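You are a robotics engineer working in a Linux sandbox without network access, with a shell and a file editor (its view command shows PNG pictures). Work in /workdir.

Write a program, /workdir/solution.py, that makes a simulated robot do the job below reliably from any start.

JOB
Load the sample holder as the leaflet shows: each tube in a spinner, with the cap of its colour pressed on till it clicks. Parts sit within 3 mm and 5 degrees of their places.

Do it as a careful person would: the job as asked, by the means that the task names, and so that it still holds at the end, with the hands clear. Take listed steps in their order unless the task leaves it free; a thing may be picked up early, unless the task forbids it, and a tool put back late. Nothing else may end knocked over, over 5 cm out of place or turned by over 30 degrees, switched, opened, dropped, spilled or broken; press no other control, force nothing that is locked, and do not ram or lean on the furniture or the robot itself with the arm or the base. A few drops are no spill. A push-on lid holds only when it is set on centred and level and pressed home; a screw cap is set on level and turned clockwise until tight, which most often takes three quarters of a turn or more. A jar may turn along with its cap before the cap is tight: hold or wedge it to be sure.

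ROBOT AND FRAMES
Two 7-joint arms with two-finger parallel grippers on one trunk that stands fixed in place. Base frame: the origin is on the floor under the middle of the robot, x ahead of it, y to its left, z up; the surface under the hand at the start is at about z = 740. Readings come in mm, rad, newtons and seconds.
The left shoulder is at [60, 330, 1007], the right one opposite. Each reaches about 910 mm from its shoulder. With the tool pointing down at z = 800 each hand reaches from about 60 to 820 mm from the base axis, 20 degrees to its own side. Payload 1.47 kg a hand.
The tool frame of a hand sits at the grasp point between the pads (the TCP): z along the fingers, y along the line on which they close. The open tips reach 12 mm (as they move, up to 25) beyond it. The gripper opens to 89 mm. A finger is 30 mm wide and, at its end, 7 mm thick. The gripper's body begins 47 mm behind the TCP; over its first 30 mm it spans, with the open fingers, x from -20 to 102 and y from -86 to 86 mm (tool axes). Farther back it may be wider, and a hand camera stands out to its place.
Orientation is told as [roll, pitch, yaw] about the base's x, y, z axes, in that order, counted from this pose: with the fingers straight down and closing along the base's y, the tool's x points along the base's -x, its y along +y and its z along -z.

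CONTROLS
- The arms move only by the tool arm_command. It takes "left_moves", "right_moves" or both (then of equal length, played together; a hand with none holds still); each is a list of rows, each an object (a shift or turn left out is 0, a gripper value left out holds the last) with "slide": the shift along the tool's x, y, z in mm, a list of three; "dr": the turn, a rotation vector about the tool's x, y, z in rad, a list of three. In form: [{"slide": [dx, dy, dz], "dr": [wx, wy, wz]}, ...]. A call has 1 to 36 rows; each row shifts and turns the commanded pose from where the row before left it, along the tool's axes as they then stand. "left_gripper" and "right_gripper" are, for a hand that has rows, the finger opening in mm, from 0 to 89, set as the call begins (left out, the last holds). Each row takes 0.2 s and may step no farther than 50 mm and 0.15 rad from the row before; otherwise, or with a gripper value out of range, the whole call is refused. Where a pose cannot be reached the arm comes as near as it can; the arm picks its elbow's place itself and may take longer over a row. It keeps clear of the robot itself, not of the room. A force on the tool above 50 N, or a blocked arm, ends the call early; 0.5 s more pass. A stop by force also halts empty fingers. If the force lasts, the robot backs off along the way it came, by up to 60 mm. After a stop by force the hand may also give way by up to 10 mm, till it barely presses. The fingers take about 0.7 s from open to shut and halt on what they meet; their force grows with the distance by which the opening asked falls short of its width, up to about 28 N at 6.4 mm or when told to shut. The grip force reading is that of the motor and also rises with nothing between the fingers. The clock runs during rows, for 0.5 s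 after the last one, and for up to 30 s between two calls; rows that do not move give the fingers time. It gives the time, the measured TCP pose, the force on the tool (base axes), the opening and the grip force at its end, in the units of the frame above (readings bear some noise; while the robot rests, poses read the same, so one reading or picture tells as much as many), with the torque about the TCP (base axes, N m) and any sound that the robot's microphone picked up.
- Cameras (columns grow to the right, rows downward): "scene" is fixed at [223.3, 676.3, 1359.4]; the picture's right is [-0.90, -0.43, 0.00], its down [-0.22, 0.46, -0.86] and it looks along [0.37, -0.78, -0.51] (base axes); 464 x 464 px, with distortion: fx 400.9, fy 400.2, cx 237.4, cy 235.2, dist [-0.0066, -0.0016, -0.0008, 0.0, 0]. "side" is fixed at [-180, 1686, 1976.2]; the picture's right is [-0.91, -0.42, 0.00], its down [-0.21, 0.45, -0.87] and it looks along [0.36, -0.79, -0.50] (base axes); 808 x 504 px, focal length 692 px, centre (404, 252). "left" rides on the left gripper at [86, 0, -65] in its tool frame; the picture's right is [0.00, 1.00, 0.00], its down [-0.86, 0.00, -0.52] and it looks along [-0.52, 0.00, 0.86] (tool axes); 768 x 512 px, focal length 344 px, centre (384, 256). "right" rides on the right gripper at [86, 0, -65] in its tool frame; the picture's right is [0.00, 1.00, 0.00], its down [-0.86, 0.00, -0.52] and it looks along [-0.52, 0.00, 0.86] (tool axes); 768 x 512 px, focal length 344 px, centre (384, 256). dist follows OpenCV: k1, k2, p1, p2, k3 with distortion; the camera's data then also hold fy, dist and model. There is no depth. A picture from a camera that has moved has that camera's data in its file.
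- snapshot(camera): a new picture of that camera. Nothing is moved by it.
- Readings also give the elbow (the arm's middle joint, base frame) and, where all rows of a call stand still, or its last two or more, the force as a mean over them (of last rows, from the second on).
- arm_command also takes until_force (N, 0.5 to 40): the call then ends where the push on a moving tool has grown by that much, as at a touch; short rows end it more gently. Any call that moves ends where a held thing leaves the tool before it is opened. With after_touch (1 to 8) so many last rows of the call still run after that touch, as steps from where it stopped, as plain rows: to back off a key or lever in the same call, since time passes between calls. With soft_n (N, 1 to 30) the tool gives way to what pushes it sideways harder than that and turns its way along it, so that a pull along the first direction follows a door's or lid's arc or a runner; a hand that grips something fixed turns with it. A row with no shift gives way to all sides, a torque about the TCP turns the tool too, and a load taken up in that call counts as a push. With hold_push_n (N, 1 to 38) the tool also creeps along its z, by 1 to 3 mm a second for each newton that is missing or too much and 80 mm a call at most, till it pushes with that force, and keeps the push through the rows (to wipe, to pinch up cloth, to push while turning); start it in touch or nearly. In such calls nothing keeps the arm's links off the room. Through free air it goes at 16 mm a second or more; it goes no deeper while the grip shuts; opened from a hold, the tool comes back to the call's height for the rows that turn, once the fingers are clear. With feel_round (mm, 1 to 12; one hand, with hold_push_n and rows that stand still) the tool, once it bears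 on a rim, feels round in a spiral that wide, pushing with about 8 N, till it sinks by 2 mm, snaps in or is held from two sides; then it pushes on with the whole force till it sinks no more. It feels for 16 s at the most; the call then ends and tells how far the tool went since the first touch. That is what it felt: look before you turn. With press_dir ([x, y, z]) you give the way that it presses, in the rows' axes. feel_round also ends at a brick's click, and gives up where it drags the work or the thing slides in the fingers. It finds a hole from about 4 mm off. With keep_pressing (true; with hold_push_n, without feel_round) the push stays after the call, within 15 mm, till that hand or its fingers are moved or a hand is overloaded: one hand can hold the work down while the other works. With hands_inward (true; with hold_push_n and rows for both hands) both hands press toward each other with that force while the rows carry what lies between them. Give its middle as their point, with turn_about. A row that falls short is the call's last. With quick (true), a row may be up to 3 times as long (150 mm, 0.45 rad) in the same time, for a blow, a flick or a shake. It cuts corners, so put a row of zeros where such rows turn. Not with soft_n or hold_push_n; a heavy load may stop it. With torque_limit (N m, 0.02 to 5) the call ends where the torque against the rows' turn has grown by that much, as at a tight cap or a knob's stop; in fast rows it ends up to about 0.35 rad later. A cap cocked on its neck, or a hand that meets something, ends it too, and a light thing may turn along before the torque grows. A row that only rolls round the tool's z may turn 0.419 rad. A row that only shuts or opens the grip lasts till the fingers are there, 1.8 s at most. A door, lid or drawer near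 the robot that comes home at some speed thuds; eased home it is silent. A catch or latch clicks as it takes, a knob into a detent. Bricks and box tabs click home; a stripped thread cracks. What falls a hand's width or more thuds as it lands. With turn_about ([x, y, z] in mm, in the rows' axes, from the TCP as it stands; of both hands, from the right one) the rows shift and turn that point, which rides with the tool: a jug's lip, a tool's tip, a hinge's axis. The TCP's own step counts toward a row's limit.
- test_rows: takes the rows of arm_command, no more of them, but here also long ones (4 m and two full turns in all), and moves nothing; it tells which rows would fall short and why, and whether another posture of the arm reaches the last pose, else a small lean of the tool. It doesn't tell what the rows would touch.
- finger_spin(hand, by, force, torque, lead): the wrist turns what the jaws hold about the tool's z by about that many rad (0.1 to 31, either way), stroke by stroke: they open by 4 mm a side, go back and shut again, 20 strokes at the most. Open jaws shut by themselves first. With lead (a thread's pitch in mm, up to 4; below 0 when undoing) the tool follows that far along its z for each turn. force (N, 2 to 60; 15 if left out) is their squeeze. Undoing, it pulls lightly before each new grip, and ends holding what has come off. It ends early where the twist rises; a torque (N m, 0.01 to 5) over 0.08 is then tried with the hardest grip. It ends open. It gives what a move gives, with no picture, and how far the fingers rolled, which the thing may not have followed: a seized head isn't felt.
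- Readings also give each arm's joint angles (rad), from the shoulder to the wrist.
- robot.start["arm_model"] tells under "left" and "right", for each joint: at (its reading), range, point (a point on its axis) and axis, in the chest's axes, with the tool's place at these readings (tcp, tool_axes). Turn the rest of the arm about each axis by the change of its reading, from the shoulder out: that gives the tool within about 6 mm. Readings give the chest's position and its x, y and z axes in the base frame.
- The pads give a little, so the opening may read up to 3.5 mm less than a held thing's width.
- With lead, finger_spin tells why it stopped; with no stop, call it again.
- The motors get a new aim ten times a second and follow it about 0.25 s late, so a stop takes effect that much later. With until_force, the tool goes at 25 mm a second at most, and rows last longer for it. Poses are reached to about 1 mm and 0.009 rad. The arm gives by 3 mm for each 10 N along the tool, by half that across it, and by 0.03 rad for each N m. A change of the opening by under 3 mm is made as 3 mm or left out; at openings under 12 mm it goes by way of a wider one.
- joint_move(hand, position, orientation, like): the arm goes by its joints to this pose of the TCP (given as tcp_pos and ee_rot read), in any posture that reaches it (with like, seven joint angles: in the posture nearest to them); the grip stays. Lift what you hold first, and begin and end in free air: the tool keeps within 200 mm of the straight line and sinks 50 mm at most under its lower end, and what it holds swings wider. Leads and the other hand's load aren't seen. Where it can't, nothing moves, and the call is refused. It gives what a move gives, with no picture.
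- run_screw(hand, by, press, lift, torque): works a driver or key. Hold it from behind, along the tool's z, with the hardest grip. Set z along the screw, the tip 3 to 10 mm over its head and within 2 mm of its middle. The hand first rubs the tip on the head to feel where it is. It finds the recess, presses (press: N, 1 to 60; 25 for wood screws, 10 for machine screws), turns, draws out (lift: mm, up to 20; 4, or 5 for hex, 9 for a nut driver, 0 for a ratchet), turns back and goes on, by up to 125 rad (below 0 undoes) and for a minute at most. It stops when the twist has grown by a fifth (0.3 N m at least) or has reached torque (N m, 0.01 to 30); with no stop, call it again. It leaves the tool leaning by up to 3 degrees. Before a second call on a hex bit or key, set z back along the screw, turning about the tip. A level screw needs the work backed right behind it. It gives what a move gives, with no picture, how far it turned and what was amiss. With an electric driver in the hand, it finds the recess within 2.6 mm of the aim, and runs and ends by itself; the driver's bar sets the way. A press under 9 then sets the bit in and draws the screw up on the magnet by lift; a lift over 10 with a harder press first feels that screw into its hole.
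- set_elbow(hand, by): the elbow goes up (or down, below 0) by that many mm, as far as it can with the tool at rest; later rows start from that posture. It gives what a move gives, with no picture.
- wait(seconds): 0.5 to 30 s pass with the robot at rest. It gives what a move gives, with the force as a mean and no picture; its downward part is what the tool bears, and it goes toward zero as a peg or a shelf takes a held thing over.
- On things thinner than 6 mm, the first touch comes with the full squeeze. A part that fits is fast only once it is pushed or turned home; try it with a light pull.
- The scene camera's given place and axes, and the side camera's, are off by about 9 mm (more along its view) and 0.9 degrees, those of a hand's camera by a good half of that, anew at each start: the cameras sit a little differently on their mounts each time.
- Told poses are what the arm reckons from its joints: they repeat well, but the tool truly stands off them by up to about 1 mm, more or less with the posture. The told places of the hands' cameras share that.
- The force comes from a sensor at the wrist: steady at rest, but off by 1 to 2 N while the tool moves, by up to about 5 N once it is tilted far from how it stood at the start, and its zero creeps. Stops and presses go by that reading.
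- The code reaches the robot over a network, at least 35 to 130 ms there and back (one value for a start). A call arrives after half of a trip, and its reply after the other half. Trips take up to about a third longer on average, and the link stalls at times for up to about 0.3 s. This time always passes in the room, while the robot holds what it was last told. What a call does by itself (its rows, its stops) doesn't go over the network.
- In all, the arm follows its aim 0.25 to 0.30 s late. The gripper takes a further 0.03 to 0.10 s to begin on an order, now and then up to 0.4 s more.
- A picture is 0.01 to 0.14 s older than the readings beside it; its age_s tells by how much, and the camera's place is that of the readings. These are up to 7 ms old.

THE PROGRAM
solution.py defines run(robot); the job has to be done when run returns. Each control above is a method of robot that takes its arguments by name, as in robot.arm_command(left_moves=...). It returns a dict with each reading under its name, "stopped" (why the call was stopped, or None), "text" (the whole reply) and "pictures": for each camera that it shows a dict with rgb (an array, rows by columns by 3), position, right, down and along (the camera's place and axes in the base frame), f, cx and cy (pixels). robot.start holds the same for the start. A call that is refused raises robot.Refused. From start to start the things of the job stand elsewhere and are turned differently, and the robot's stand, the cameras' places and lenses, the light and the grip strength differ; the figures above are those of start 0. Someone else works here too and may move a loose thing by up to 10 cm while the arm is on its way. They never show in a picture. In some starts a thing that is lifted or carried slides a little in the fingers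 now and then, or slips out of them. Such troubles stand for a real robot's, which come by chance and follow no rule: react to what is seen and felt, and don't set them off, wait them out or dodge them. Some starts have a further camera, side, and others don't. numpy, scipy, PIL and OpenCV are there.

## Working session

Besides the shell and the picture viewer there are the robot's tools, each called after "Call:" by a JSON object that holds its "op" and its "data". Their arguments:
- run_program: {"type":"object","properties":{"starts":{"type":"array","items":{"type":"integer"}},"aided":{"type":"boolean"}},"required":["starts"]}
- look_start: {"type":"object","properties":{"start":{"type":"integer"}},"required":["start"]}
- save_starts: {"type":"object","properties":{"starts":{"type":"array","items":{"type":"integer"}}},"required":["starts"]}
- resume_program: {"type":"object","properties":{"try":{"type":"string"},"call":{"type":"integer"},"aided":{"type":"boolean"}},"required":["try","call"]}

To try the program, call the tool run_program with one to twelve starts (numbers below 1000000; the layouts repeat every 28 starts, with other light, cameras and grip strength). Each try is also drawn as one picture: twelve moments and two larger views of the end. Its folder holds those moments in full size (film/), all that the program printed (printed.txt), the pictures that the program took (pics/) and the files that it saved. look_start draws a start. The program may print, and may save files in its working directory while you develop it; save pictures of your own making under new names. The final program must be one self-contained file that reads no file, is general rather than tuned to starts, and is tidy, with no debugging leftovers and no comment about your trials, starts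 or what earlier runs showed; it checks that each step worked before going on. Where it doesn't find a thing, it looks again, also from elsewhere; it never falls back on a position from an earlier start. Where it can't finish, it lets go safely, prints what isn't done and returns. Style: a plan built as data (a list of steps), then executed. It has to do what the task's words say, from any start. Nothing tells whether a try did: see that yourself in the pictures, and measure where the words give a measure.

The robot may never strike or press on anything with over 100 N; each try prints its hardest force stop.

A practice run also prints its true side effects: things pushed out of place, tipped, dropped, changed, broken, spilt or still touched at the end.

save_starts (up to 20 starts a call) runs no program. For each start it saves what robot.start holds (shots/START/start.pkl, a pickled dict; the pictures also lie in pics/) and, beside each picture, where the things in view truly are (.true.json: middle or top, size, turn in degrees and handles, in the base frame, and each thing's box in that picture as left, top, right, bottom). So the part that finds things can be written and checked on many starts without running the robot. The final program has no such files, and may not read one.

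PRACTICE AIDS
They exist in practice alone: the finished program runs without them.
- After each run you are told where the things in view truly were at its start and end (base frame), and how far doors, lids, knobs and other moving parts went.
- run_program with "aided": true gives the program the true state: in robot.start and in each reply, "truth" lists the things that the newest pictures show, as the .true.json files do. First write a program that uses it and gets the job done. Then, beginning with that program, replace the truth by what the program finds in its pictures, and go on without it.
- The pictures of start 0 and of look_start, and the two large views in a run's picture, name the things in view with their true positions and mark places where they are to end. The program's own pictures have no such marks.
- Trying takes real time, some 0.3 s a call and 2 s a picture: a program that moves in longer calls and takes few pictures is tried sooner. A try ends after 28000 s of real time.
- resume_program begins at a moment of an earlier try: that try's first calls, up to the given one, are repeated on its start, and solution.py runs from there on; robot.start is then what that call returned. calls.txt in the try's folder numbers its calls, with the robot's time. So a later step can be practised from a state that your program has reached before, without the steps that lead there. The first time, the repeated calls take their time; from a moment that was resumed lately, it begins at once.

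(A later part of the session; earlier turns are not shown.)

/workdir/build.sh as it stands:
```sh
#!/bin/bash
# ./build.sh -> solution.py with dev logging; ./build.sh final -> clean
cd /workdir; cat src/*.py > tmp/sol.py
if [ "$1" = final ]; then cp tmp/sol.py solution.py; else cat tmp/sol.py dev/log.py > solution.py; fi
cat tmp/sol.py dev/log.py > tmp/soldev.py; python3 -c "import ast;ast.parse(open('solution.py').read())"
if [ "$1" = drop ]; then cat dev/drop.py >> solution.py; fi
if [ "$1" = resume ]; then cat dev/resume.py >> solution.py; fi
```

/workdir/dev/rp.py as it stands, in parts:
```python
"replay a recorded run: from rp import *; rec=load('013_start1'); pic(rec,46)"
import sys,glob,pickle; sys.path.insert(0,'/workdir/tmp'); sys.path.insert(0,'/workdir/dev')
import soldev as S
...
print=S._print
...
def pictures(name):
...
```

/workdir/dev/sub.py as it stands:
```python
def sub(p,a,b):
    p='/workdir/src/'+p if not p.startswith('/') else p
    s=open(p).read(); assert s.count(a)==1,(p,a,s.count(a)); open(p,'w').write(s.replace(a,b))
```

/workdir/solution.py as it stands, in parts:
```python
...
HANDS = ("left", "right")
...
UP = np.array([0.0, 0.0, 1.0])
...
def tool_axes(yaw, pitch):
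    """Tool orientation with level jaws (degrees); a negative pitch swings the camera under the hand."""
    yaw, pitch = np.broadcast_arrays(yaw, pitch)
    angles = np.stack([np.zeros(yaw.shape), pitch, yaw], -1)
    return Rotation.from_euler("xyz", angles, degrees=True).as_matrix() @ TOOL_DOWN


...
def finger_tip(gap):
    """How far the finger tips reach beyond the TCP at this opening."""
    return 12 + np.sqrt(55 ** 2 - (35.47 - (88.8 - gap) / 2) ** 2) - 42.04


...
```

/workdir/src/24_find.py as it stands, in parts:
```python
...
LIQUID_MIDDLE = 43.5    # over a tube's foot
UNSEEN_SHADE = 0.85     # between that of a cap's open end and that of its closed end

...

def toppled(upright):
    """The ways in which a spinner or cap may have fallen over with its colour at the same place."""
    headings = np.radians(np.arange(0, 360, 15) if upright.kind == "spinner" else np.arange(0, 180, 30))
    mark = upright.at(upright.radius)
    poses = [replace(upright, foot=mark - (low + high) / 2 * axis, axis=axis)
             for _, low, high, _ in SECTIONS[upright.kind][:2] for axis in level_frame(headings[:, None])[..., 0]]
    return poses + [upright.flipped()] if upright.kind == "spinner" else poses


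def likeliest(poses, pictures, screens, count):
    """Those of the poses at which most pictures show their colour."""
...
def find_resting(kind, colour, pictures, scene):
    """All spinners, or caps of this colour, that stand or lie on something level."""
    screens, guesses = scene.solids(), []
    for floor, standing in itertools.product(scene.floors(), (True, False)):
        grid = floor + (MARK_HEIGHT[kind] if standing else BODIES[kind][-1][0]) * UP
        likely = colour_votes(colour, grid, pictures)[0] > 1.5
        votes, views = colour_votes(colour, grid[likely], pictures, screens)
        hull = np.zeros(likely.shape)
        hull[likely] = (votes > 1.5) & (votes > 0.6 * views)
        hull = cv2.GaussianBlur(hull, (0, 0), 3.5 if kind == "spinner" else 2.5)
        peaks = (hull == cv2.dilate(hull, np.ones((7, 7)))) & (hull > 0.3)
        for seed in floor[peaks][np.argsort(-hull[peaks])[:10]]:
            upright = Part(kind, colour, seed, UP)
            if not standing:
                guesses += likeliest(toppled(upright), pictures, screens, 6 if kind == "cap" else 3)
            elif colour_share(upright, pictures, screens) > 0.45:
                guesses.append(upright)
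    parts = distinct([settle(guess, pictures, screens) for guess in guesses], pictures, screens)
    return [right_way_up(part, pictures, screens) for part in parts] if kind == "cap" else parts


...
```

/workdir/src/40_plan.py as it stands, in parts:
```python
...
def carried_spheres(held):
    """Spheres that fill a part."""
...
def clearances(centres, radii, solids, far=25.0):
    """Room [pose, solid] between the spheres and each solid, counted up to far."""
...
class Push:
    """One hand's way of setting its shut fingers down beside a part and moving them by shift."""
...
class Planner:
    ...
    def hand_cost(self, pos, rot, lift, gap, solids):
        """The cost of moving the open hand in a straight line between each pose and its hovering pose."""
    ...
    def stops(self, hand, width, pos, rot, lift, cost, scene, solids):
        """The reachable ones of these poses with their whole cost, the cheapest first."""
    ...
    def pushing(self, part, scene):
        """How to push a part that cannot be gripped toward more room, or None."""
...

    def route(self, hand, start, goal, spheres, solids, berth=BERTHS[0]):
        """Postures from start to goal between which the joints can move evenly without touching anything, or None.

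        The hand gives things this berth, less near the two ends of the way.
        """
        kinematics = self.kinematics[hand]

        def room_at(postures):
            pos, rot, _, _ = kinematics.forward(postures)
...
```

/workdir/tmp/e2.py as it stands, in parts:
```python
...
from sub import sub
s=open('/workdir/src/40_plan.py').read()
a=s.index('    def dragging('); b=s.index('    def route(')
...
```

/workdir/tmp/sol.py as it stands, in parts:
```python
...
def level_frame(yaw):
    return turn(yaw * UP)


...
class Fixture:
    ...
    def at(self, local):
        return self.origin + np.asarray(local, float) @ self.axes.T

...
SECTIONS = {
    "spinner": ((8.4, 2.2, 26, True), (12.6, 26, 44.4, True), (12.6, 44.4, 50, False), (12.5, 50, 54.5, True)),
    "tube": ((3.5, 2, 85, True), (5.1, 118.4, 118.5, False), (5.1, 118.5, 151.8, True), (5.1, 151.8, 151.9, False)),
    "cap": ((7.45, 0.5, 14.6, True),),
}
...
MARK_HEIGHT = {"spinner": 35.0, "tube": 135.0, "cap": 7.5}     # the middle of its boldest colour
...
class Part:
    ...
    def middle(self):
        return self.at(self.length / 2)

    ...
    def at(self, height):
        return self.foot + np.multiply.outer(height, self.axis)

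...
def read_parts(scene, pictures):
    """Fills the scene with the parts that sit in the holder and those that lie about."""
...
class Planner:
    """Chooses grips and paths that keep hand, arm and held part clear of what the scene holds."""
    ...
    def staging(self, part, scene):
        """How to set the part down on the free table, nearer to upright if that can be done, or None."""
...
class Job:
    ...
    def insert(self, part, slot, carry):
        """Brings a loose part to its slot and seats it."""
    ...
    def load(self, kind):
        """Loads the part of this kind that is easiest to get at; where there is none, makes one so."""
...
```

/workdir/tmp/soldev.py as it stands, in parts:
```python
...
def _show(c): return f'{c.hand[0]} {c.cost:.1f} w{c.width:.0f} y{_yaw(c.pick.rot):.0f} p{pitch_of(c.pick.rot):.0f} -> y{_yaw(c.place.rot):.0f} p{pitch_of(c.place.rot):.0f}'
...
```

```bash
cd /workdir; cp -r src tmp/src_031; grep -E "TAKE|PRINT|PUSH|STAGE" runs/031_start5/log.txt | cut -c1-160; diff -r tmp/src_026 src; python3 dev/lint.py
```

```text
  56 STAGE to [445.  75. 755.] t75
  56 TAKE spinner [747. 183. 755.] t75 l 14.2 w25 y101 p0 -> y71 p0
  78 STAGE to [400. -30. 768.] t0
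  78 TAKE spinner [448.  81. 753.] t90 l 1.9 w25 y-108 p-35 -> y12 p55
  98 TAKE spinner [400. -30. 767.] t2 r 0.5 w25 y-135 p-15 -> y-75 p-14
diff -r tmp/src_026/24_find.py src/24_find.py
118,119c118,119
<     poses = [replace(upright, foot=mark - MARK_HEIGHT[upright.kind] * axis, axis=axis)
<              for axis in level_frame(headings[:, None])[..., 0]]
---
>     poses = [replace(upright, foot=mark - (low + high) / 2 * axis, axis=axis)
>              for _, low, high, _ in SECTIONS[upright.kind][:2] for axis in level_frame(headings[:, None])[..., 0]]
diff -r tmp/src_026/40_plan.py src/40_plan.py
87a88,97
> @dataclass
> class Push:
>     """One hand's way of setting its shut fingers down beside a part and moving them by shift."""
> 
>     cost: float
>     hand: str
>     start: Stop
>     shift: np.ndarray
> 
> 
101a112
>     PUSHES = (20, 30, 45, 65)
136a148,149
>             if part.kind == "spinner":
>                 ways += [(2 * part.radius, heading + np.array([0, 180]), part.at(end), low, 3.0) for end in (24, 56)]
198c211
<             lift = np.tile(self.HOVER * UP, (len(pos), 1))
---
>             exits = [(np.tile(UP, (len(pos), 1)), 0)]
200,201c213,218
<                 lift = np.vstack([lift, self.HOVER * unit(0.3 * UP - rot[:, :, 2])])
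<                 pos, rot, cost = np.vstack([pos, pos]), np.vstack([rot, rot]), np.concatenate([cost, cost + 0.2])
---
>                 exits.append((0.3 * UP - rot[:, :, 2], 0.2))
>                 if part.kind == "spinner" and part.tilt > 60:
>                     exits += [(UP + ahead * np.cross(rot[:, :, 1], UP), 3) for ahead in (-3, -0.8, 0.8, 3)]
>             lift = self.HOVER * unit(np.vstack([way for way, _ in exits]))
>             cost = np.concatenate([cost + extra for _, extra in exits])
>             pos, rot = np.vstack(len(exits) * [pos]), np.vstack(len(exits) * [rot])
313a331,354
> 
>     def pushing(self, part, scene):
>         """How to push a part that cannot be gripped toward more room, or None."""
>         if part.kind == "tube" and part.tilt < 60:
>             return None
>         solids, spheres, pushes = scene.solids(without=[part]), carried_spheres(part), []
>         floor = (spheres[:, 2] - spheres[:, 3]).min()
>         yaw, pitch = np.array(list(itertools.product(self.YAWS, self.PITCHES + (65, 75)))).T
>         rot = tool_axes(yaw, pitch)
>         lift = -self.HOVER * rot[:, :, 2]
>         for way, length in itertools.product(level_frame(np.radians(self.YAWS)[:, None])[..., 0], self.PUSHES):
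>             rooms = clearances(spheres[:, :3] + np.linspace(0, length, 6)[:, None, None] * way, spheres[:, 3], solids)
>             gain = (rooms[-1] - rooms[0]).sum()
>             if gain < 5 or (rooms < np.minimum(rooms[0], 0) - 2).any():
>                 continue
>             behind = (spheres[:, 3] - (spheres[:, :3] - part.middle) @ way).max() + 4
>             lead = 15 * np.abs(way @ rot)[:, :1] + 7 * np.abs(way @ rot)[:, 1:2]
>             pos = part.middle - (behind + lead) * way - finger_tip(0) * rot[:, :, 2]
>             pos[:, 2] = floor + 4 - finger_tip(0) * rot[:, 2, 2] + 15 * np.abs(rot[:, 2, 0])
>             shift = np.tile((length + 4) * way, (len(pos), 1))
>             cost = self.hand_cost(pos, rot, lift, 0, scene.solids()) + self.hand_cost(pos, rot, shift, 0, solids)
>             pushes += [Push(total - gain / 5, hand, start, shift[0]) for hand in HANDS
>                        for total, start in self.stops(hand, 0, pos, rot, lift, cost, scene, solids)[:1]]
>         return min(pushes, key=lambda push: push.cost, default=None)
diff -r tmp/src_026/60_job.py src/60_job.py
5a6,7
> # Those from which it sees under the holder's top, with x and y counted from the holder.
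> LOW_VIEWS = ((-230, 130, 230, -25, -30), (-250, 30, 230, -5, -35), (-220, -70, 230, 10, -30))
42a45,56
>     def low_tour(self, arm):
>         """Pictures from those of the low views that are clear of what the scene holds."""
>         scene, solids, pictures = self.scene, self.scene.solids(), []
>         for *offset, yaw, pitch in LOW_VIEWS:
>             pose = (scene.holder.origin + [offset], tool_axes([yaw], pitch), np.zeros((1, 3)))
>             cost = self.planner.hand_cost(*pose, FULL_GAP, solids)
>             for _, stop in self.planner.stops(arm.hand, FULL_GAP, *pose, cost, scene, solids):
>                 arm.travel(stop, scene)
>                 pictures.append(arm.look())
>         self.park()
>         return pictures
> 
69a84,85
>         if len(scene.loaded) + len(scene.loose) < len(KINDS) * len(SLOTS):
>             read_parts(scene, pictures + self.low_tour(self.arms["left"]))
152a169,181
>     def push_out(self, push):
>         """Pushes a part along with the shut fingers; it then has to be found anew."""
>         arm, start = self.arms[push.hand], push.start
>         self.park(but=push.hand)
>         arm.set_gap(0)
>         arm.travel(start, self.scene)
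>         self.scene_holds = False
>         arm.way_out, arm.origin = arm.pos, None
>         if not arm.feel(start.pos - arm.pos, TOUCH):
>             arm.feel(push.shift, TOUCH, step=2.5)
>             arm.move(start.pos - arm.pos)
>         arm.back_out()
> 
270c299,300
<         for part in sorted((part for part in scene.loose if part.kind == kind), key=lambda part: part.foot[0]):
---
>         parts = sorted((part for part in scene.loose if part.kind == kind), key=lambda part: part.foot[0])
>         for part in parts:
278,279c308,312
<         if not self.make_room([part for part in scene.loose if part.kind == kind], np.inf):
<             raise Setback(f"no {kind} that the hands can reach is in view")
---
>         if self.make_room(parts, np.inf):
>             return None
>         if push := next(filter(None, (self.planner.pushing(part, scene) for part in parts)), None):
>             return self.push_out(push)
>         raise Setback(f"no {kind} that the hands can reach is in view")
322c355
<             if not arm.held and arm.way_out is not None:
---
>             if not arm.held and arm.way_out is not None and arm.origin:
unused run 1894
unused local outcomes _hand
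nodoc ['run', '__init__', '__init__', '__init__', '__init__', '__init__', 'outcomes']
```

```bash
cd /workdir && python3 - <<'EOF'
import sys; sys.path.insert(0,'/workdir/dev')
from sub import sub
sub('24_find.py','''    """The ways in which a spinner or cap may have fallen over with its colour at the same place."""
    headings = np.radians(np.arange(0, 360, 15) if upright.kind == "spinner" else np.arange(0, 180, 30))
    mark = upright.at(upright.radius)
    poses = [replace(upright, foot=mark - (low + high) / 2 * axis, axis=axis)
             for _, low, high, _ in SECTIONS[upright.kind][:2] for axis in level_frame(headings[:, None])[..., 0]]
''','''    """The ways in which a spinner or cap may have fallen over with this height along it at the same place."""
    headings = np.radians(np.arange(0, 360, 15) if upright.kind == "spinner" else np.arange(0, 180, 30))
    mark = upright.at(upright.radius)
    poses = [replace(upright, foot=mark - height * axis, axis=axis) for axis in level_frame(headings[:, None])[..., 0]]
''')
sub('24_find.py','def toppled(upright):','def toppled(upright, height):')
sub('24_find.py','''            if not standing:
                guesses += likeliest(toppled(upright), pictures, screens, 6 if kind == "cap" else 3)
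''','''            if not standing:
                for height in (MARK_HEIGHT[kind], STEM_MIDDLE) if kind == "spinner" else (MARK_HEIGHT[kind],):
                    guesses += likeliest(toppled(upright, height), pictures, screens, 6 if kind == "cap" else 3)
''')
sub('24_find.py','''UNSEEN_SHADE =''','''STEM_MIDDLE = 14.0      # over a spinner's foot; the stem may be all of it that shows
UNSEEN_SHADE =''')
EOF
./build.sh; python3 tmp/u8.py | tail -1; cat > tmp/u13.py <<'EOF'
import sys,time; sys.path.insert(0,'/workdir/dev')
from rp import *
import copy
name=sys.argv[1]
P,sc=pictures(name)
ends=[int(l.split()[0]) for l in open(f'runs/{name}/log.txt') if ' SURVEY ' in l][:9]
old={int(l.split()[0]):l.split('loose')[1].strip() for l in open(f'runs/{name}/log.txt') if ' SURVEY ' in l}
keys=list(P)
for e in ends:
    pics=[P[k] for k in keys if k<=e][-16:]
    t=time.time(); read_parts(sc,pics)
    new=[f'ts{p.middle[0]:.0f},{p.middle[1]:.0f}'+(f't{p.tilt:.0f}' if p.tilt>5 else '') for p in sc.loose if p.kind=='spinner']
    o=[x for x in eval(old[e]) if x.startswith('ts')]
    print(name,e,'same' if sorted(o)==sorted(new) else f'{o} -> {new}',f'{time.time()-t:.0f}s',flush=True)
    for p in pics: p.layers={}
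EOF
(for n in 026_start1 026_start2 026_start4 026_start13; do timeout 280 python3 tmp/u13.py $n; done > tmp/a.txt 2>&1 & for n in 026_start5 026_start8 026_start11; do timeout 280 python3 tmp/u13.py $n; done > tmp/b.txt 2>&1; wait); cat tmp/a.txt tmp/b.txt
```

```text
[Part(kind='spinner', colour='tan', foot=array([696.79,  39.17, 764.84]), axis=array([-0.98, -0.21, -0.03]))]
026_start1 53 same 17s
026_start1 124 same 17s
026_start1 193 same 16s
026_start1 263 same 15s
026_start1 361 same 15s
026_start1 526 same 15s
026_start1 789 same 13s
026_start1 887 same 10s
026_start1 984 same 8s
026_start2 53 same 15s
026_start2 122 same 15s
026_start2 216 same 18s
026_start2 285 same 15s
026_start2 383 same 14s
026_start2 684 same 12s
026_start2 786 same 10s
026_start2 886 same 8s
026_start2 983 same 7s
026_start4 53 same 15s
026_start4 121 same 15s
026_start4 189 same 16s
026_start4 288 same 15s
026_start4 357 same 16s
026_start4 427 same 17s
026_start4 647 same 16s
026_start4 940 same 11s
026_start4 1039 same 9s
026_start13 53 same 15s
026_start13 122 same 16s
026_start13 193 same 15s
026_start13 263 same 16s
026_start13 359 same 17s
026_start13 433 same 17s
026_start13 607 same 17s
026_start13 661 same 17s
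026_start5 53 same 16s
026_start5 122 same 16s
026_start5 190 same 16s
026_start5 258 same 14s
026_start5 328 same 14s
026_start8 53 same 16s
026_start8 122 same 15s
026_start8 219 same 16s
026_start8 290 same 15s
026_start8 359 same 15s
026_start8 738 same 12s
026_start8 807 same 12s
026_start8 907 same 10s
026_start8 1010 same 9s
026_start11 53 same 16s
026_start11 121 same 15s
026_start11 217 same 16s
026_start11 316 same 14s
026_start11 386 same 15s
026_start11 507 same 16s
026_start11 718 same 13s
026_start11 815 same 11s
026_start11 920 same 9s
```

```bash
cd /workdir && cat > tmp/e5.py <<'EOF'
import sys,re; sys.path.insert(0,'/workdir/dev')
from sub import sub
s=open('/workdir/src/40_plan.py').read()
a=s.index('    def pushing('); b=s.index('    def route(')
s=s[:a]+'''    def pushing(self, part, scene):
        """How to push a part that cannot be gripped toward more room, or None."""
        if part.kind == "tube" and part.tilt < 60:
            return None
        solids, spheres, pushes = scene.solids(without=[part]), carried_spheres(part), []
        centres, radii = spheres[:, :3], spheres[:, 3]
        rot = tool_axes(*np.transpose(list(itertools.product(self.YAWS, self.PUSHING_PITCHES))))
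        lift, tip = -self.HOVER * rot[:, :, 2], finger_tip(0) * rot[:, :, 2]
        for way, length in itertools.product(level_frame(np.radians(self.YAWS)[:, None])[..., 0], self.PUSH_LENGTHS):
            room = clearances(centres + np.linspace(0, length, 6)[:, None, None] * way, radii, solids)
            gain = (room[-1] - room[0]).sum()
            if gain < 5 or (room < np.minimum(room[0], 0) - 2).any():
                continue
            behind = (radii - (centres - part.middle) @ way).max() + np.abs(way @ rot) @ self.SHUT_TIPS + self.PLAY / 2
            pos = part.middle - behind[:, None] * way - tip
            pos[:, 2] = (centres[:, 2] - radii).min() + np.abs(UP @ rot) @ self.SHUT_TIPS + self.PLAY / 2 - tip[:, 2]
            shift = np.tile((length + self.PLAY / 2) * way, (len(pos), 1))
            cost = self.hand_cost(pos, rot, lift, 0, scene.solids()) + self.hand_cost(pos, rot, shift, 0, solids)
            pushes += [Push(total - gain / 5, hand, start, shift[0]) for hand in HANDS
                       for total, start in self.stops(hand, 0, pos, rot, lift, cost, scene, solids)[:1]]
        return min(pushes, key=lambda push: push.cost, default=None)

'''+s[b:]
open('/workdir/src/40_plan.py','w').write(s)
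sub('40_plan.py','    PUSHES = (20, 30, 45, 65)\n','''    PUSH_LENGTHS = (20, 30, 45, 65)
    PUSHING_PITCHES = (*PITCHES, 65)    # the steepest reaches under the holder's top
    SHUT_TIPS = (15, 7, 0)      # half the size of the shut fingers' end along the tool's axes
''')
sub('40_plan.py','''            if part.kind == "spinner":
                ways += [''','''            if part.kind == "spinner":      # only one end of it may stick out from under something
                ways += [''')
sub('40_plan.py','''            exits = [(np.tile(UP, (len(pos), 1)), 0)]
''','''            exits = [(np.tile(UP, (len(pos), 1)), 0)]       # directions, with their cost
''')
EOF
python3 tmp/e5.py && ./build.sh && python3 dev/lint.py; timeout 100 python3 tmp/u11.py 1.9 | head -12; ./build.sh drop; grep -c "_DROPS" solution.py
```

```text
unused run 1895
unused local outcomes _hand
nodoc ['run', '__init__', '__init__', '__init__', '__init__', '__init__', 'outcomes']
[[-3.05 -2.02 -3.05 -0.05 -3.05 -1.66 -3.05]
 [ 3.05  2.06  3.05  3.16  3.05  3.11  3.05]]
(660, 45, 180) ['p65 c1 ->35,45', 'GRIP 22']
(670, 34, 192) ['p65 c1 ->45,34', 'GRIP 17']
(681, 41, 181) ['GRIP 22']
  -36  -17  162 ['GRIP 3']
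   12   28  118 ['p65 c-1 ->29,18', 'NONE']
  -20   13  104 ['GRIP 17']
  -17  -19  -35 ['NONE']
   -8    2   90 ['p65 c2 ->31,-21', 'GRIP 17']
  -18  117  166 ['GRIP 10']
  -28   47  -80 ['GRIP 14']
3
Traceback (most recent call last):
  File "/workdir/tmp/u11.py", line 30, in <module>
    print(f'{x-645:5.0f}{y:5.0f}{d:5.0f}',chain(part),flush=True)
    ~~~~~^^^^^^^^^^^^^^^^^^^^^^^^^^^^^^^^^^^^^^^^^^^^^^^^^^^^^^^^
BrokenPipeError: [Errno 32] Broken pipe
Exception ignored on flushing sys.stdout:
BrokenPipeError: [Errno 32] Broken pipe
```

Call:
{"op": "run_program", "data": {"starts": [10,14,27,20,22,24], "aided": false}}

```text
start 10: the program ran to its end; ended at 2186 s after 1368 calls; force stops 0; side effects: none; picture: runs/032_start10/film.png
truly, at the start (base frame, mm): spinner middle [517.0, 130.0, 767.0], turned 142.0 degrees; spinner middle [743.0, -251.0, 767.0], turned -130.0 degrees; spinner middle [565.0, -297.0, 767.0], turned 161.0 degrees; spinner middle [725.0, 63.0, 753.0], turned -95.0 degrees; red sample tube middle [678.0, 237.0, 841.0], turned -115.0 degrees; yellow sample tube middle [583.0, 281.0, 841.0], turned -115.0 degrees; blue sample tube middle [725.0, 215.0, 841.0], turned -115.0 degrees; green sample tube middle [631.0, 259.0, 841.0], turned -115.0 degrees; red cap middle [490.0, 63.0, 747.0], turned -93.0 degrees; yellow cap middle [520.0, 33.0, 747.0], turned -109.0 degrees; blue cap middle [740.0, 32.0, 747.0], turned 178.0 degrees; green cap middle [571.0, 73.0, 747.0], turned 73.0 degrees; tube holder middle [654.0, 248.0, 766.0], turned -115.0 degrees; thumb nut middle [540.0, 510.0, 767.0], turned -90.0 degrees; thumb nut middle [605.0, 510.0, 767.0], turned -90.0 degrees; spinner board middle [615.0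, -180.0, 757.0], turned -90.0 degrees
truly, at the end (base frame, mm): spinner middle [645.0, -38.0, 816.0], turned -30.0 degrees; spinner middle [645.0, 66.0, 816.0], turned -118.0 degrees; spinner middle [645.0, 14.0, 816.0], turned -13.0 degrees; spinner middle [645.0, 118.0, 816.0], turned -10.0 degrees; red sample tube middle [646.0, 118.0, 841.0], turned -130.0 degrees; yellow sample tube middle [645.0, 66.0, 841.0], turned -26.0 degrees; blue sample tube middle [645.0, 14.0, 841.0], turned -134.0 degrees; green sample tube middle [645.0, -38.0, 841.0], turned 155.0 degrees; red cap middle [646.0, 118.0, 926.0], turned -97.0 degrees; yellow cap middle [645.0, 66.0, 926.0], turned -110.0 degrees; blue cap middle [645.0, 14.0, 927.0], turned 6.0 degrees; green cap middle [645.0, -38.0, 926.0], turned 106.0 degrees; thumb nut middle [540.0, 510.0, 767.0], turned -90.0 degrees; thumb nut middle [540.0, 570.0, 767.0], turned -90.0 degrees
69 bring out what the spinners would hem in: the blue cap was let fall
162 bring out what the spinners would hem in: the spinner was let fall
254 bring out what the spinners would hem in: the spinner slipped out of the fingers
373 load spinner 2 of 4: the spinner was let fall
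442 load spinner 2 of 4: the spinner was let fall
512 load spinner 2 of 4: the spinner was let fall
629 load spinner 3 of 4: the spinner slipped out of the fingers
934 load cap 1 of 4: the blue cap is no longer where it was
1033 load cap 2 of 4: the red cap was let fall
1130 load cap 3 of 4: the yellow cap was let fall
1228 load cap 4 of 4: the green cap was let fall
1368 done: the holder is loaded
calls 1368 cpu 332

start 14: the program ran to its end; ended at 2949 s after 1783 calls; force stops 0; side effects: none; picture: runs/032_start14/film.png
truly, at the start (base frame, mm): spinner middle [724.0, -169.0, 767.0], turned -25.0 degrees; spinner middle [549.0, -50.0, 752.0], turned 88.0 degrees; spinner middle [454.0, -173.0, 753.0], turned -77.0 degrees; spinner middle [558.0, -152.0, 752.0], turned 98.0 degrees; red sample tube middle [647.0, 138.0, 841.0], turned -78.0 degrees; yellow sample tube middle [545.0, 116.0, 841.0], turned -78.0 degrees; blue sample tube middle [697.0, 148.0, 841.0], turned -78.0 degrees; green sample tube middle [596.0, 126.0, 841.0], turned -78.0 degrees; red cap middle [457.0, -131.0, 747.0], turned 32.0 degrees; yellow cap middle [534.0, -93.0, 747.0], turned 172.0 degrees; blue cap middle [460.0, -285.0, 747.0], turned 131.0 degrees; green cap middle [588.0, -208.0, 747.0], turned 12.0 degrees; thumb nut middle [540.0, 470.0, 767.0], turned -90.0 degrees; thumb nut middle [540.0, 410.0, 767.0], turned -90.0 degrees; thumb nut middle [605.0, 470.0, 767.0], turned -90.0 degrees; thumb nut middle [605.0, 410.0, 767.0], turned -90.0 degrees
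truly, at the end (base frame, mm): spinner middle [645.0, -85.0, 816.0], turned 180.0 degrees; spinner middle [645.0, -33.0, 816.0], turned -1.0 degrees; spinner middle [645.0, 18.0, 816.0], turned 179.0 degrees; spinner middle [645.0, -137.0, 816.0], turned -60.0 degrees; red sample tube middle [645.0, 18.0, 841.0], turned -93.0 degrees; yellow sample tube middle [645.0, -33.0, 841.0], turned -106.0 degrees; blue sample tube middle [645.0, -85.0, 841.0], turned -92.0 degrees; green sample tube middle [645.0, -137.0, 841.0], turned -116.0 degrees; red cap middle [645.0, 17.0, 926.0], turned -58.0 degrees; yellow cap middle [645.0, -33.0, 927.0], turned -157.0 degrees; blue cap middle [644.0, -86.0, 927.0], turned -123.0 degrees; green cap middle [645.0, -138.0, 927.0], turned 15.0 degrees; thumb nut middle [540.0, 410.0, 767.0], turned -90.0 degrees; thumb nut middle [540.0, 470.0, 767.0], turned -90.0 degrees; thumb nut middle [605.0, 410.0, 767.0], turned -90.0 degrees; thumb nut middle [605.0, 470.0, 767.0], turned -90.0 degrees
67 bring out what the spinners would hem in: the spinner was let fall
162 bring out what the spinners would hem in: the spinner was let fall
256 bring out what the spinners would hem in: the spinner was let fall
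417 load spinner 3 of 4: the spinner slipped out of the fingers
485 load spinner 3 of 4: the spinner was let fall
556 load spinner 3 of 4: the spinner slipped out of the fingers
736 load spinner 4 of 4: the fingers met something on the way to the spinner
938 load spinner 4 of 4: the fingers met something on the way to the spinner
1007 load spinner 4 of 4: the fingers met something on the way to the spinner
1272 load cap 1 of 4: the red cap is no longer where it was
1342 load cap 1 of 4: the red cap was let fall
1444 load cap 2 of 4: the blue cap was let fall
1541 load cap 3 of 4: the yellow cap was let fall
1640 load cap 4 of 4: the green cap was let fall
1783 done: the holder is loaded
calls 1783 cpu 467

start 27: the program ran to its end; ended at 2251 s after 1387 calls; force stops 0; side effects: none; picture: runs/032_start27/film.png
truly, at the start (base frame, mm): spinner middle [713.0, -20.0, 767.0], turned 132.0 degrees; spinner middle [746.0, -94.0, 753.0], turned 153.0 degrees; spinner middle [606.0, 70.0, 779.0], turned 135.0 degrees; spinner middle [726.0, 100.0, 767.0], turned -128.0 degrees; red sample tube middle [694.0, 268.0, 841.0], turned -83.0 degrees; yellow sample tube middle [591.0, 255.0, 841.0], turned -83.0 degrees; blue sample tube middle [746.0, 275.0, 841.0], turned -83.0 degrees; green sample tube middle [643.0, 261.0, 841.0], turned -83.0 degrees; red cap middle [698.0, -13.0, 747.0], turned 91.0 degrees; yellow cap middle [641.0, -288.0, 747.0], turned 33.0 degrees; blue cap middle [557.0, -270.0, 747.0], turned -15.0 degrees; green cap middle [582.0, -91.0, 747.0], turned -114.0 degrees; tube holder middle [668.0, 265.0, 766.0], turned -83.0 degrees; spinner board middle [622.0, -179.0, 757.0], turned -90.0 degrees
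truly, at the end (base frame, mm): spinner middle [645.0, 118.0, 816.0], turned -171.0 degrees; spinner middle [644.0, 66.0, 816.0], turned 90.0 degrees; spinner middle [645.0, 14.0, 816.0], turned 129.0 degrees; spinner middle [645.0, -38.0, 816.0], turned -142.0 degrees; red sample tube middle [645.0, 118.0, 841.0], turned -97.0 degrees; yellow sample tube middle [644.0, 66.0, 841.0], turned 8.0 degrees; blue sample tube middle [644.0, 14.0, 841.0], turned -110.0 degrees; green sample tube middle [645.0, -38.0, 841.0], turned -112.0 degrees; red cap middle [645.0, 118.0, 927.0], turned 125.0 degrees; yellow cap middle [645.0, 66.0, 927.0], turned 108.0 degrees; blue cap middle [644.0, 14.0, 926.0], turned 88.0 degrees; green cap middle [645.0, -38.0, 927.0], turned -109.0 degrees; thumb nut middle [540.0, 510.0, 767.0], turned -90.0 degrees; thumb nut middle [540.0, 570.0, 767.0], turned -90.0 degrees
67 bring out what the spinners would hem in: the blue cap was let fall
180 bring out what the spinners would hem in: the spinner was let fall
265 bring out what the spinners would hem in: the fingers shut to 0 mm, not on the red cap
337 bring out what the spinners would hem in: the spinner was let fall
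402 bring out what the spinners would hem in: the fingers met something on the way to the spinner
580 load spinner 3 of 4: the spinner was let fall
678 load spinner 4 of 4: the spinner was let fall
749 load spinner 4 of 4: the red cap was let fall
1083 load cap 3 of 4: the green cap was let fall
1182 load cap 4 of 4: the yellow cap was let fall
1387 done: the holder is loaded
calls 1387 cpu 344

start 20: the program ran to its end; ended at 1719 s after 1120 calls; force stops 0; side effects: none; picture: runs/032_start20/film.png
truly, at the start (base frame, mm): spinner middle [610.0, -94.0, 767.0], turned -148.0 degrees; spinner middle [541.0, -385.0, 767.0], turned 179.0 degrees; spinner middle [719.0, -198.0, 767.0], turned -26.0 degrees; spinner middle [677.0, -378.0, 767.0], turned -64.0 degrees; red sample tube middle [749.0, 144.0, 841.0], turned -101.0 degrees; yellow sample tube middle [647.0, 164.0, 841.0], turned -101.0 degrees; blue sample tube middle [800.0, 134.0, 841.0], turned -101.0 degrees; green sample tube middle [698.0, 154.0, 841.0], turned -101.0 degrees; red cap middle [542.0, -151.0, 747.0], turned 29.0 degrees; yellow cap middle [761.0, -179.0, 747.0], turned -23.0 degrees; blue cap middle [591.0, -288.0, 759.0], turned -79.0 degrees; green cap middle [658.0, -303.0, 759.0], turned 176.0 degrees; thumb nut middle [590.0, 470.0, 767.0], turned -90.0 degrees; thumb nut middle [590.0, 410.0, 767.0], turned -90.0 degrees; spinner board middle [693.0, -304.0, 757.0], turned -96.0 degrees; thumb nut middle [655.0, 470.0, 767.0], turned -90.0 degrees
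truly, at the end (base frame, mm): spinner middle [695.0, -33.0, 816.0], turned 18.0 degrees; spinner middle [696.0, 18.0, 816.0], turned -61.0 degrees; spinner middle [695.0, -138.0, 816.0], turned -97.0 degrees; spinner middle [694.0, -86.0, 816.0], turned 0.0 degrees; red sample tube middle [696.0, 18.0, 841.0], turned -101.0 degrees; yellow sample tube middle [695.0, -34.0, 841.0], turned -132.0 degrees; blue sample tube middle [694.0, -86.0, 841.0], turned -118.0 degrees; green sample tube middle [695.0, -138.0, 841.0], turned -160.0 degrees; red cap middle [696.0, 18.0, 926.0], turned 37.0 degrees; yellow cap middle [695.0, -34.0, 926.0], turned -38.0 degrees; blue cap middle [694.0, -86.0, 926.0], turned 11.0 degrees; green cap middle [695.0, -138.0, 926.0], turned -152.0 degrees; thumb nut middle [590.0, 410.0, 767.0], turned -90.0 degrees; thumb nut middle [590.0, 470.0, 767.0], turned -90.0 degrees
66 load spinner 1 of 4: the spinner was let fall
163 load spinner 2 of 4: the spinner was let fall
232 load spinner 2 of 4: the spinner was let fall
302 load spinner 2 of 4: the spinner was let fall
654 load cap 1 of 4: the red cap was let fall
758 load cap 2 of 4: the blue cap was let fall
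827 load cap 2 of 4: the green cap was let fall
929 load cap 3 of 4: the yellow cap was let fall
1120 done: the holder is loaded
calls 1120 cpu 229

start 22: the program ran to its end; ended at 1039 s after 604 calls; force stops 0; side effects: none; picture: runs/032_start22/film.png
truly, at the start (base frame, mm): spinner middle [666.0, -173.0, 779.0], turned -174.0 degrees; spinner middle [706.0, -357.0, 767.0], turned -6.0 degrees; spinner middle [571.0, -9.0, 767.0], turned -139.0 degrees; spinner middle [796.0, 84.0, 767.0], turned -175.0 degrees; red sample tube middle [693.0, 211.0, 841.0], turned -87.0 degrees; yellow sample tube middle [589.0, 205.0, 841.0], turned -87.0 degrees; blue sample tube middle [745.0, 214.0, 841.0], turned -87.0 degrees; green sample tube middle [641.0, 208.0, 841.0], turned -87.0 degrees; red cap middle [611.0, 56.0, 747.0], turned -155.0 degrees; yellow cap middle [740.0, -314.0, 747.0], turned -71.0 degrees; blue cap middle [558.0, -244.0, 759.0], turned 120.0 degrees; green cap middle [630.0, -124.0, 747.0], turned -62.0 degrees; spinner board middle [601.0, -235.0, 757.0], turned -81.0 degrees; tube holder middle [667.0, 209.0, 766.0], turned -87.0 degrees; thumb nut middle [590.0, 460.0, 767.0], turned -90.0 degrees; thumb nut middle [655.0, 460.0, 767.0], turned -90.0 degrees
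truly, at the end (base frame, mm): spinner middle [695.0, 68.0, 816.0], turned -121.0 degrees; spinner middle [695.0, 16.0, 816.0], turned -113.0 degrees; spinner middle [695.0, -36.0, 816.0], turned -113.0 degrees; spinner middle [767.0, 11.0, 753.0], turned 159.0 degrees; red sample tube middle [693.0, 211.0, 841.0], turned -87.0 degrees; yellow sample tube middle [589.0, 205.0, 841.0], turned -87.0 degrees; blue sample tube middle [745.0, 214.0, 841.0], turned -87.0 degrees; green sample tube middle [641.0, 208.0, 841.0], turned -87.0 degrees; red cap middle [564.0, 95.0, 747.0], turned 170.0 degrees; yellow cap middle [766.0, -185.0, 747.0], turned -54.0 degrees; blue cap middle [558.0, -244.0, 759.0], turned 119.0 degrees; green cap middle [630.0, -124.0, 747.0], turned -62.0 degrees; thumb nut middle [590.0, 460.0, 767.0], turned -90.0 degrees; spinner board middle [601.0, -235.0, 757.0], turned -81.0 degrees; thumb nut middle [590.0, 520.0, 767.0], turned -90.0 degrees
66 load spinner 1 of 4: the spinner was let fall
135 load spinner 1 of 4: the spinner was let fall
231 load spinner 2 of 4: the spinner was let fall
301 load spinner 2 of 4: the spinner was let fall
495 load spinner 4 of 4: no spinner that the hands can reach is in view
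550 load spinner 4 of 4: no spinner that the hands can reach is in view
ing handling of the above exception, another exception occurred:

Traceback (most recent call last):
  File "solution.py", line 1960, in run
    try: _run(_Rec(robot))
         ~~~~^^^^^^^^^^^^^
  File "solution.py", line 1898, in run
    execute(plan, job)
    ~~~~~~~^^^^^^^^^^^
  File "solution.py", line 1889, in execute
    step.action()
    ~~~~~~~~~~~^^
  File "solution.py", line 2011, in _load2
    if _MISS[0] >= 3: raise RuntimeError('gave up: ' + str(e))
                      ^^^^^^^^^^^^^^^^^^^^^^^^^^^^^^^^^^^^^^^^
RuntimeError: gave up: no spinner that the hands can reach is in view

calls 604 cpu 189

start 24: the program ran to its end; ended at 1943 s after 1228 calls; force stops 0; side effects: none; picture: runs/032_start24/film.png
truly, at the start (base frame, mm): spinner middle [602.0, -199.0, 767.0], turned -18.0 degrees; spinner middle [522.0, -163.0, 767.0], turned -82.0 degrees; spinner middle [758.0, -36.0, 767.0], turned 172.0 degrees; spinner middle [582.0, 14.0, 767.0], turned 50.0 degrees; red sample tube middle [714.0, 183.0, 841.0], turned -82.0 degrees; yellow sample tube middle [610.0, 169.0, 841.0], turned -82.0 degrees; blue sample tube middle [765.0, 190.0, 841.0], turned -82.0 degrees; green sample tube middle [662.0, 176.0, 841.0], turned -82.0 degrees; red cap middle [613.0, -322.0, 759.0], turned -99.0 degrees; yellow cap middle [693.0, -20.0, 747.0], turned 42.0 degrees; blue cap middle [484.0, -184.0, 747.0], turned 140.0 degrees; green cap middle [477.0, -47.0, 747.0], turned 129.0 degrees; spinner board middle [630.0, -320.0, 757.0], turned -80.0 degrees; thumb nut middle [540.0, 410.0, 767.0], turned -90.0 degrees; tube holder middle [688.0, 180.0, 766.0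], turned -82.0 degrees; thumb nut middle [605.0, 410.0, 767.0], turned -90.0 degrees
truly, at the end (base frame, mm): spinner middle [645.0, -33.0, 816.0], turned -30.0 degrees; spinner middle [645.0, 18.0, 816.0], turned -74.0 degrees; spinner middle [645.0, -138.0, 816.0], turned 30.0 degrees; spinner middle [646.0, -85.0, 816.0], turned -150.0 degrees; red sample tube middle [645.0, 18.0, 841.0], turned -97.0 degrees; yellow sample tube middle [645.0, -33.0, 841.0], turned -95.0 degrees; blue sample tube middle [646.0, -85.0, 841.0], turned -112.0 degrees; green sample tube middle [644.0, -138.0, 841.0], turned -158.0 degrees; red cap middle [645.0, 18.0, 927.0], turned -120.0 degrees; yellow cap middle [645.0, -33.0, 927.0], turned -5.0 degrees; blue cap middle [645.0, -85.0, 927.0], turned 143.0 degrees; green cap middle [645.0, -138.0, 927.0], turned 33.0 degrees; thumb nut middle [540.0, 410.0, 767.0], turned -90.0 degrees; thumb nut middle [540.0, 470.0, 767.0], turned -90.0 degrees; thumb nut middle [605.0, 410.0, 767.0], turned -90.0 degrees; thumb nut middle [605.0, 470.0, 767.0], turned -90.0 degrees
67 bring out what the spinners would hem in: the yellow cap was let fall
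155 load spinner 1 of 4: the spinner was let fall
256 load spinner 2 of 4: the spinner was let fall
324 load spinner 2 of 4: the spinner was let fall
418 load spinner 3 of 4: the spinner was let fall
583 load spinner 4 of 4: the spinner slipped out of the fingers
861 load cap 2 of 4: the green cap was let fall
932 load cap 2 of 4: the blue cap was let fall
1035 load cap 3 of 4: the red cap was let fall
1228 done: the holder is loaded
calls 1228 cpu 270
```

```bash
cd /workdir; grep -E "SURVEY|PRINT|DROP|TAKE" runs/032_start22/log.txt | cut -c1-200 | head -30; cat > tmp/u14.py <<'EOF'
import sys,time; sys.path.insert(0,'/workdir/dev')
from rp import *
name='032_start22'
P,sc=pictures(name); pl=Planner(pickle.load(open(f'runs/{name}/rec.pkl','rb'))[0])
read_parts(sc,list(P.values())[-16:]); part=[p for p in sc.loose if p.kind=='spinner'][0]; print(part.middle,part.axis)
pickle.dump(sc,open('tmp/sc22.pkl','wb'))
full=dict(sc.loaded)
for n in (3,2,1,0):
    sc.loaded={k:v for k,v in full.items() if k[1]<n}
    c=pl.staging(part,sc); d=pl.pushing(part,sc); print(n,c and S._show(c),d and (d.hand,d.cost,d.shift))
EOF
python3 tmp/u14.py
```

```text
  53 SURVEY loaded  loose ['rt692,211', 'yt589,205', 'bt744,214', 'gt640,208', 'ts666,-171', 'ts707,-355', 'ts571,-8', 'ts796,85', 'rc611,57', 'yc741,-312', 'bc559,-242', 'gc631,-122']
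  53 TAKE spinner [571.  -8. 769.] t0 l 0.5 w25 y120 p-15 -> y45 p-15
  65 DROP spinner [572. -11. 828.]
  66 PRINT load spinner 1 of 4: the spinner was let fall
 121 SURVEY loaded  loose ['rt692,211', 'yt589,205', 'bt744,214', 'gt640,208', 'ts707,-355', 'ts666,-171', 'ts796,85', 'ts582,92t90', 'rc564,95', 'yc741,-312', 'bc559,-242', 'gc631,-122']
 121 TAKE spinner [ 666. -171.  780.] t0 r 0.8 w25 y105 p-25 -> y75 p-25
 134 DROP spinner [ 666. -173.  841.]
 135 PRINT load spinner 1 of 4: the spinner was let fall
 191 SURVEY loaded  loose ['rt692,211', 'yt589,205', 'bt744,214', 'gt641,208', 'ts707,-355', 'ts666,-172', 'ts796,85', 'ts583,92t89', 'rc564,95', 'yc741,-312', 'bc559,-243', 'gc631,-123']
 191 TAKE spinner [ 666. -172.  780.] t0 r 0.8 w25 y-60 p-25 -> y-0 p-25
 218 TAKE spinner [ 707. -355.  768.] t0 r 0.4 w25 y-30 p-15 -> y0 p-15
 230 DROP spinner [ 707. -355.  843.]
 231 PRINT load spinner 2 of 4: the spinner was let fall
 286 SURVEY loaded s0:1.0 loose ['rt692,211', 'yt589,205', 'bt744,214', 'gt640,208', 'ts796,85', 'ts756,-329t90', 'ts582,92t89', 'rc564,95', 'yc767,-183', 'bc559,-243', 'gc631,-123']
 286 TAKE spinner [796.  85. 768.] t0 l 1.0 w25 y-30 p-25 -> y-60 p-25
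 300 DROP spinner [794.  85. 828.]
 301 PRINT load spinner 2 of 4: the spinner was let fall
 358 SURVEY loaded s0:1.0 loose ['rt692,211', 'yt589,205', 'bt744,214', 'gt640,208', 'ts767,13t91', 'ts582,92t90', 'ts756,-329t90', 'rc564,95', 'yc767,-183', 'bc559,-243', 'gc631,-122']
 358 TAKE spinner [ 756. -329.  754.] t90 r 7.2 w25 y38 p-15 -> y-67 p-15
 379 TAKE spinner [445. -76. 753.] t89 r 2.7 w25 y-67 p45 -> y-67 p-45
 401 TAKE spinner [551. -61. 768.] t0 l 0.5 w25 y90 p-15 -> y30 p-15
 430 TAKE spinner [582.  92. 753.] t90 l 7.3 w25 y49 p-15 -> y79 p-15
 449 TAKE spinner [443.  78. 753.] t89 l 2.2 w25 y-101 p-35 -> y94 p55
 469 TAKE spinner [490. -31. 768.] t0 r 0.6 w25 y-135 p-15 -> y-30 p-15
 495 PRINT load spinner 4 of 4: no spinner that the hands can reach is in view
 550 SURVEY loaded s0:0.9 s1:1.0 s2:1.1 loose ['rt692,211', 'yt589,205', 'bt744,214', 'gt641,208', 'ts767,12t90', 'rc564,95', 'yc767,-183', 'bc559,-243', 'gc631,-123']
 550 PRINT load spinner 4 of 4: no spinner that the hands can reach is in view
 604 SURVEY loaded s0:0.7 s1:0.9 s2:1.0 loose ['rt692,211', 'yt589,205', 'bt744,214', 'gt641,208', 'ts767,13t90', 'rc564,95', 'yc767,-183', 'bc559,-243', 'gc631,-122']
[767.37  12.7  753.26] [-0.36 -0.93 -0.  ]
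3 None None
2 None None
1 None ('right', np.float64(18.910214597941195), array([12.68, 47.33,  0.  ]))
0 l 12.4 w55 y159 p15 -> y-6 p15 ('right', np.float64(18.409797495710986), array([12.68, 47.33,  0.  ]))
```

```bash
cd /workdir && grep -E "SURVEY|PRINT|DROP|TAKE|feel.*True|!" runs/032_start14/log.txt | awk '$1>=556 && $1<=1120' | cut -c1-200; echo; grep -E "SURVEY|PRINT|DROP|TAKE|settle|feel.*True|!" runs/032_start27/log.txt | awk '$1>=180 && $1<=480' | cut -c1-200
```

```text
 556    ! joint_move thud stopped (right hand): the held thing left the tool; the commanded pose is now the measured one
 556 PRINT load spinner 3 of 4: the spinner slipped out of the fingers
 611 SURVEY loaded s0:1.0 s1:0.8 loose ['rt647,137', 'yt545,115', 'bt697,148', 'gt596,126', 'ts462,87t91', 'ts609,-89t90', 'rc457,-131', 'yc534,-93', 'bc460,-285', 'gc588,-208']
 611 TAKE spinner [462.  87. 753.] t91 l 1.6 w25 y123 p-35 -> y3 p55
 632 TAKE spinner [400. -14. 768.] t1 r 0.4 w25 y-150 p-15 -> y135 p-14
 658   feel 11 4.0N True foot z 0.5 F [ 0.   0.5 -0.1] gap 24.0
 727 SURVEY loaded s0:1.0 s1:1.0 s2:1.4 loose ['rt646,137', 'yt545,115', 'bt697,148', 'gt596,126', 'ts614,-100t90', 'rc457,-131', 'yc534,-93', 'bc460,-285', 'gc588,-208']
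 727 TAKE spinner [ 614. -100.  765.] t90 r 25.9 w25 y144 p55 -> y129 p55
 736   feel 60 4.0N True pos [584.8 -78.3 806.1] F [-2.4  0.8  0.8] gap 32.4
 736 PRINT load spinner 4 of 4: the fingers met something on the way to the spinner
 794 SURVEY loaded s0:1.0 s1:1.0 s2:1.3 loose ['rt647,137', 'yt545,115', 'bt697,148', 'gt596,126', 'ts614,-100t90', 'rc457,-131', 'yc534,-93', 'bc460,-285', 'gc588,-208']
 863 SURVEY loaded s0:1.2 s1:1.1 s2:1.2 loose ['rt646,137', 'yt545,115', 'bt697,148', 'gt596,126', 'ts621,-80t89', 'rc457,-131', 'yc534,-93', 'bc460,-285', 'gc588,-208']
 928 SURVEY loaded s0:1.0 s1:0.9 s2:1.3 loose ['rt646,137', 'yt545,115', 'bt697,148', 'gt596,126', 'ts623,-91t90', 'rc457,-131', 'yc534,-93', 'bc460,-285', 'gc588,-208']
 928 TAKE spinner [623. -91. 764.] t90 l 17.5 w25 y176 p55 -> y-109 p55
 938   feel 61 4.0N True pos [590.4 -88.5 803.9] F [-0.8  1.3 -1.6] gap 33.2
 938 PRINT load spinner 4 of 4: the fingers met something on the way to the spinner
 997 SURVEY loaded s0:1.0 s1:0.9 s2:1.2 loose ['rt647,137', 'yt545,116', 'bt697,148', 'gt596,126', 'ts623,-91t90', 'rc457,-131', 'yc534,-93', 'bc460,-285', 'gc588,-208']
 997 TAKE spinner [623. -91. 764.] t90 l 20.4 w25 y175 p55 -> y-110 p55
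1007   feel 60 4.0N True pos [619.5 -90.3 783.5] F [-0.9  2.4 -3.6] gap 33.2
1007 PRINT load spinner 4 of 4: the fingers met something on the way to the spinner
1066 SURVEY loaded s0:1.1 s1:0.9 s2:1.2 loose ['rt647,137', 'yt545,115', 'bt697,148', 'gt596,126', 'ts623,-91t90', 'rc457,-131', 'yc534,-93', 'bc460,-285', 'gc588,-208']
1066 TAKE spinner [623. -91. 764.] t90 l 21.2 w25 y-5 p-15 -> y70 p-15
1075   feel 60 4.0N True pos [608.7 -89.4 783. ] F [-0.7  0.3 -2.9] gap 33.2
1087 TAKE spinner [431.  75. 753.] t90 l 1.9 w25 y-110 p-35 -> y10 p55
1105   feel 15 4.0N True foot z -46.9 F [ 0.6 -1.7 -0.1] gap 24.0
1109 TAKE spinner [401. -45. 768.] t1 r 0.4 w25 y-135 p-15 -> y-120 p-14

 180    ! arm_command thud None
 180 PRINT bring out what the spinners would hem in: the spinner was let fall
 235 SURVEY loaded  loose ['rt695,269', 'yt592,255', 'bt746,275', 'gt643,262', 'ts727,101', 'ts746,-94t91', 'ts719,-19', 'ts607,70', 'rc699,-13', 'yc641,-289', 'bc446,82', 'gc582,-90']
 235 TAKE spinner [719. -19. 768.] t0 r 0.6 w25 y60 p-15 -> y150 p-15
 242   settle [-1.11 -1.5   0.07] m0.87 
 256   settle [-1.31 -0.15  0.1 ] m0.89 
 256 TAKE red cap [699. -13. 748.] t1 r 3.8 w15 y-180 p15 -> y150 p15
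 262   settle [-0.86 -1.04  0.03] m0.95 
 265 PRINT bring out what the spinners would hem in: the fingers shut to 0 mm, not on the red cap
 322 SURVEY loaded  loose ['rt695,268', 'yt592,255', 'bt746,275', 'gt643,262', 'ts746,-94t91', 'ts727,101', 'ts430,-73', 'ts607,70', 'rc721,75', 'yc641,-289', 'bc445,82', 'gc582,-91']
 322 TAKE spinner [746. -94. 753.] t91 r 7.3 w25 y62 p-25 -> y-73 p-25
 329   settle [-0.96 -1.25  0.1 ] m0.88 
 336 DROP spinner [738. -95. 871.]
 337    ! arm_command thud None
 337 PRINT bring out what the spinners would hem in: the spinner was let fall
 393 SURVEY loaded  loose ['rt695,269', 'yt592,255', 'bt747,275', 'gt643,262', 'ts727,101', 'ts754,-1t91', 'ts430,-73', 'ts607,70', 'rc721,75', 'yc641,-289', 'bc446,82', 'gc582,-91']
 393 TAKE spinner [754.  -1. 753.] t91 l 10.2 w25 y103 p35 -> y-107 p35
 400   settle [0.27 1.52 0.05] m0.85 
 402   feel 59 4.0N True pos [756.8  -7.2 783. ] F [-0.6  0.5  0.1] gap 32.7
 402 PRINT bring out what the spinners would hem in: the fingers met something on the way to the spinner
 460 SURVEY loaded  loose ['rt695,269', 'yt592,255', 'bt747,275', 'gt643,262', 'ts727,101', 'ts754,-1t92', 'ts430,-73', 'ts607,70', 'rc721,75', 'yc641,-289', 'bc445,82', 'gc582,-90']
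 460 TAKE spinner [754.  -1. 753.] t92 r 10.3 w55 y-167 p15 -> y-17 p15
 467   settle [-0.47 -0.66  0.12] m0.78 
```

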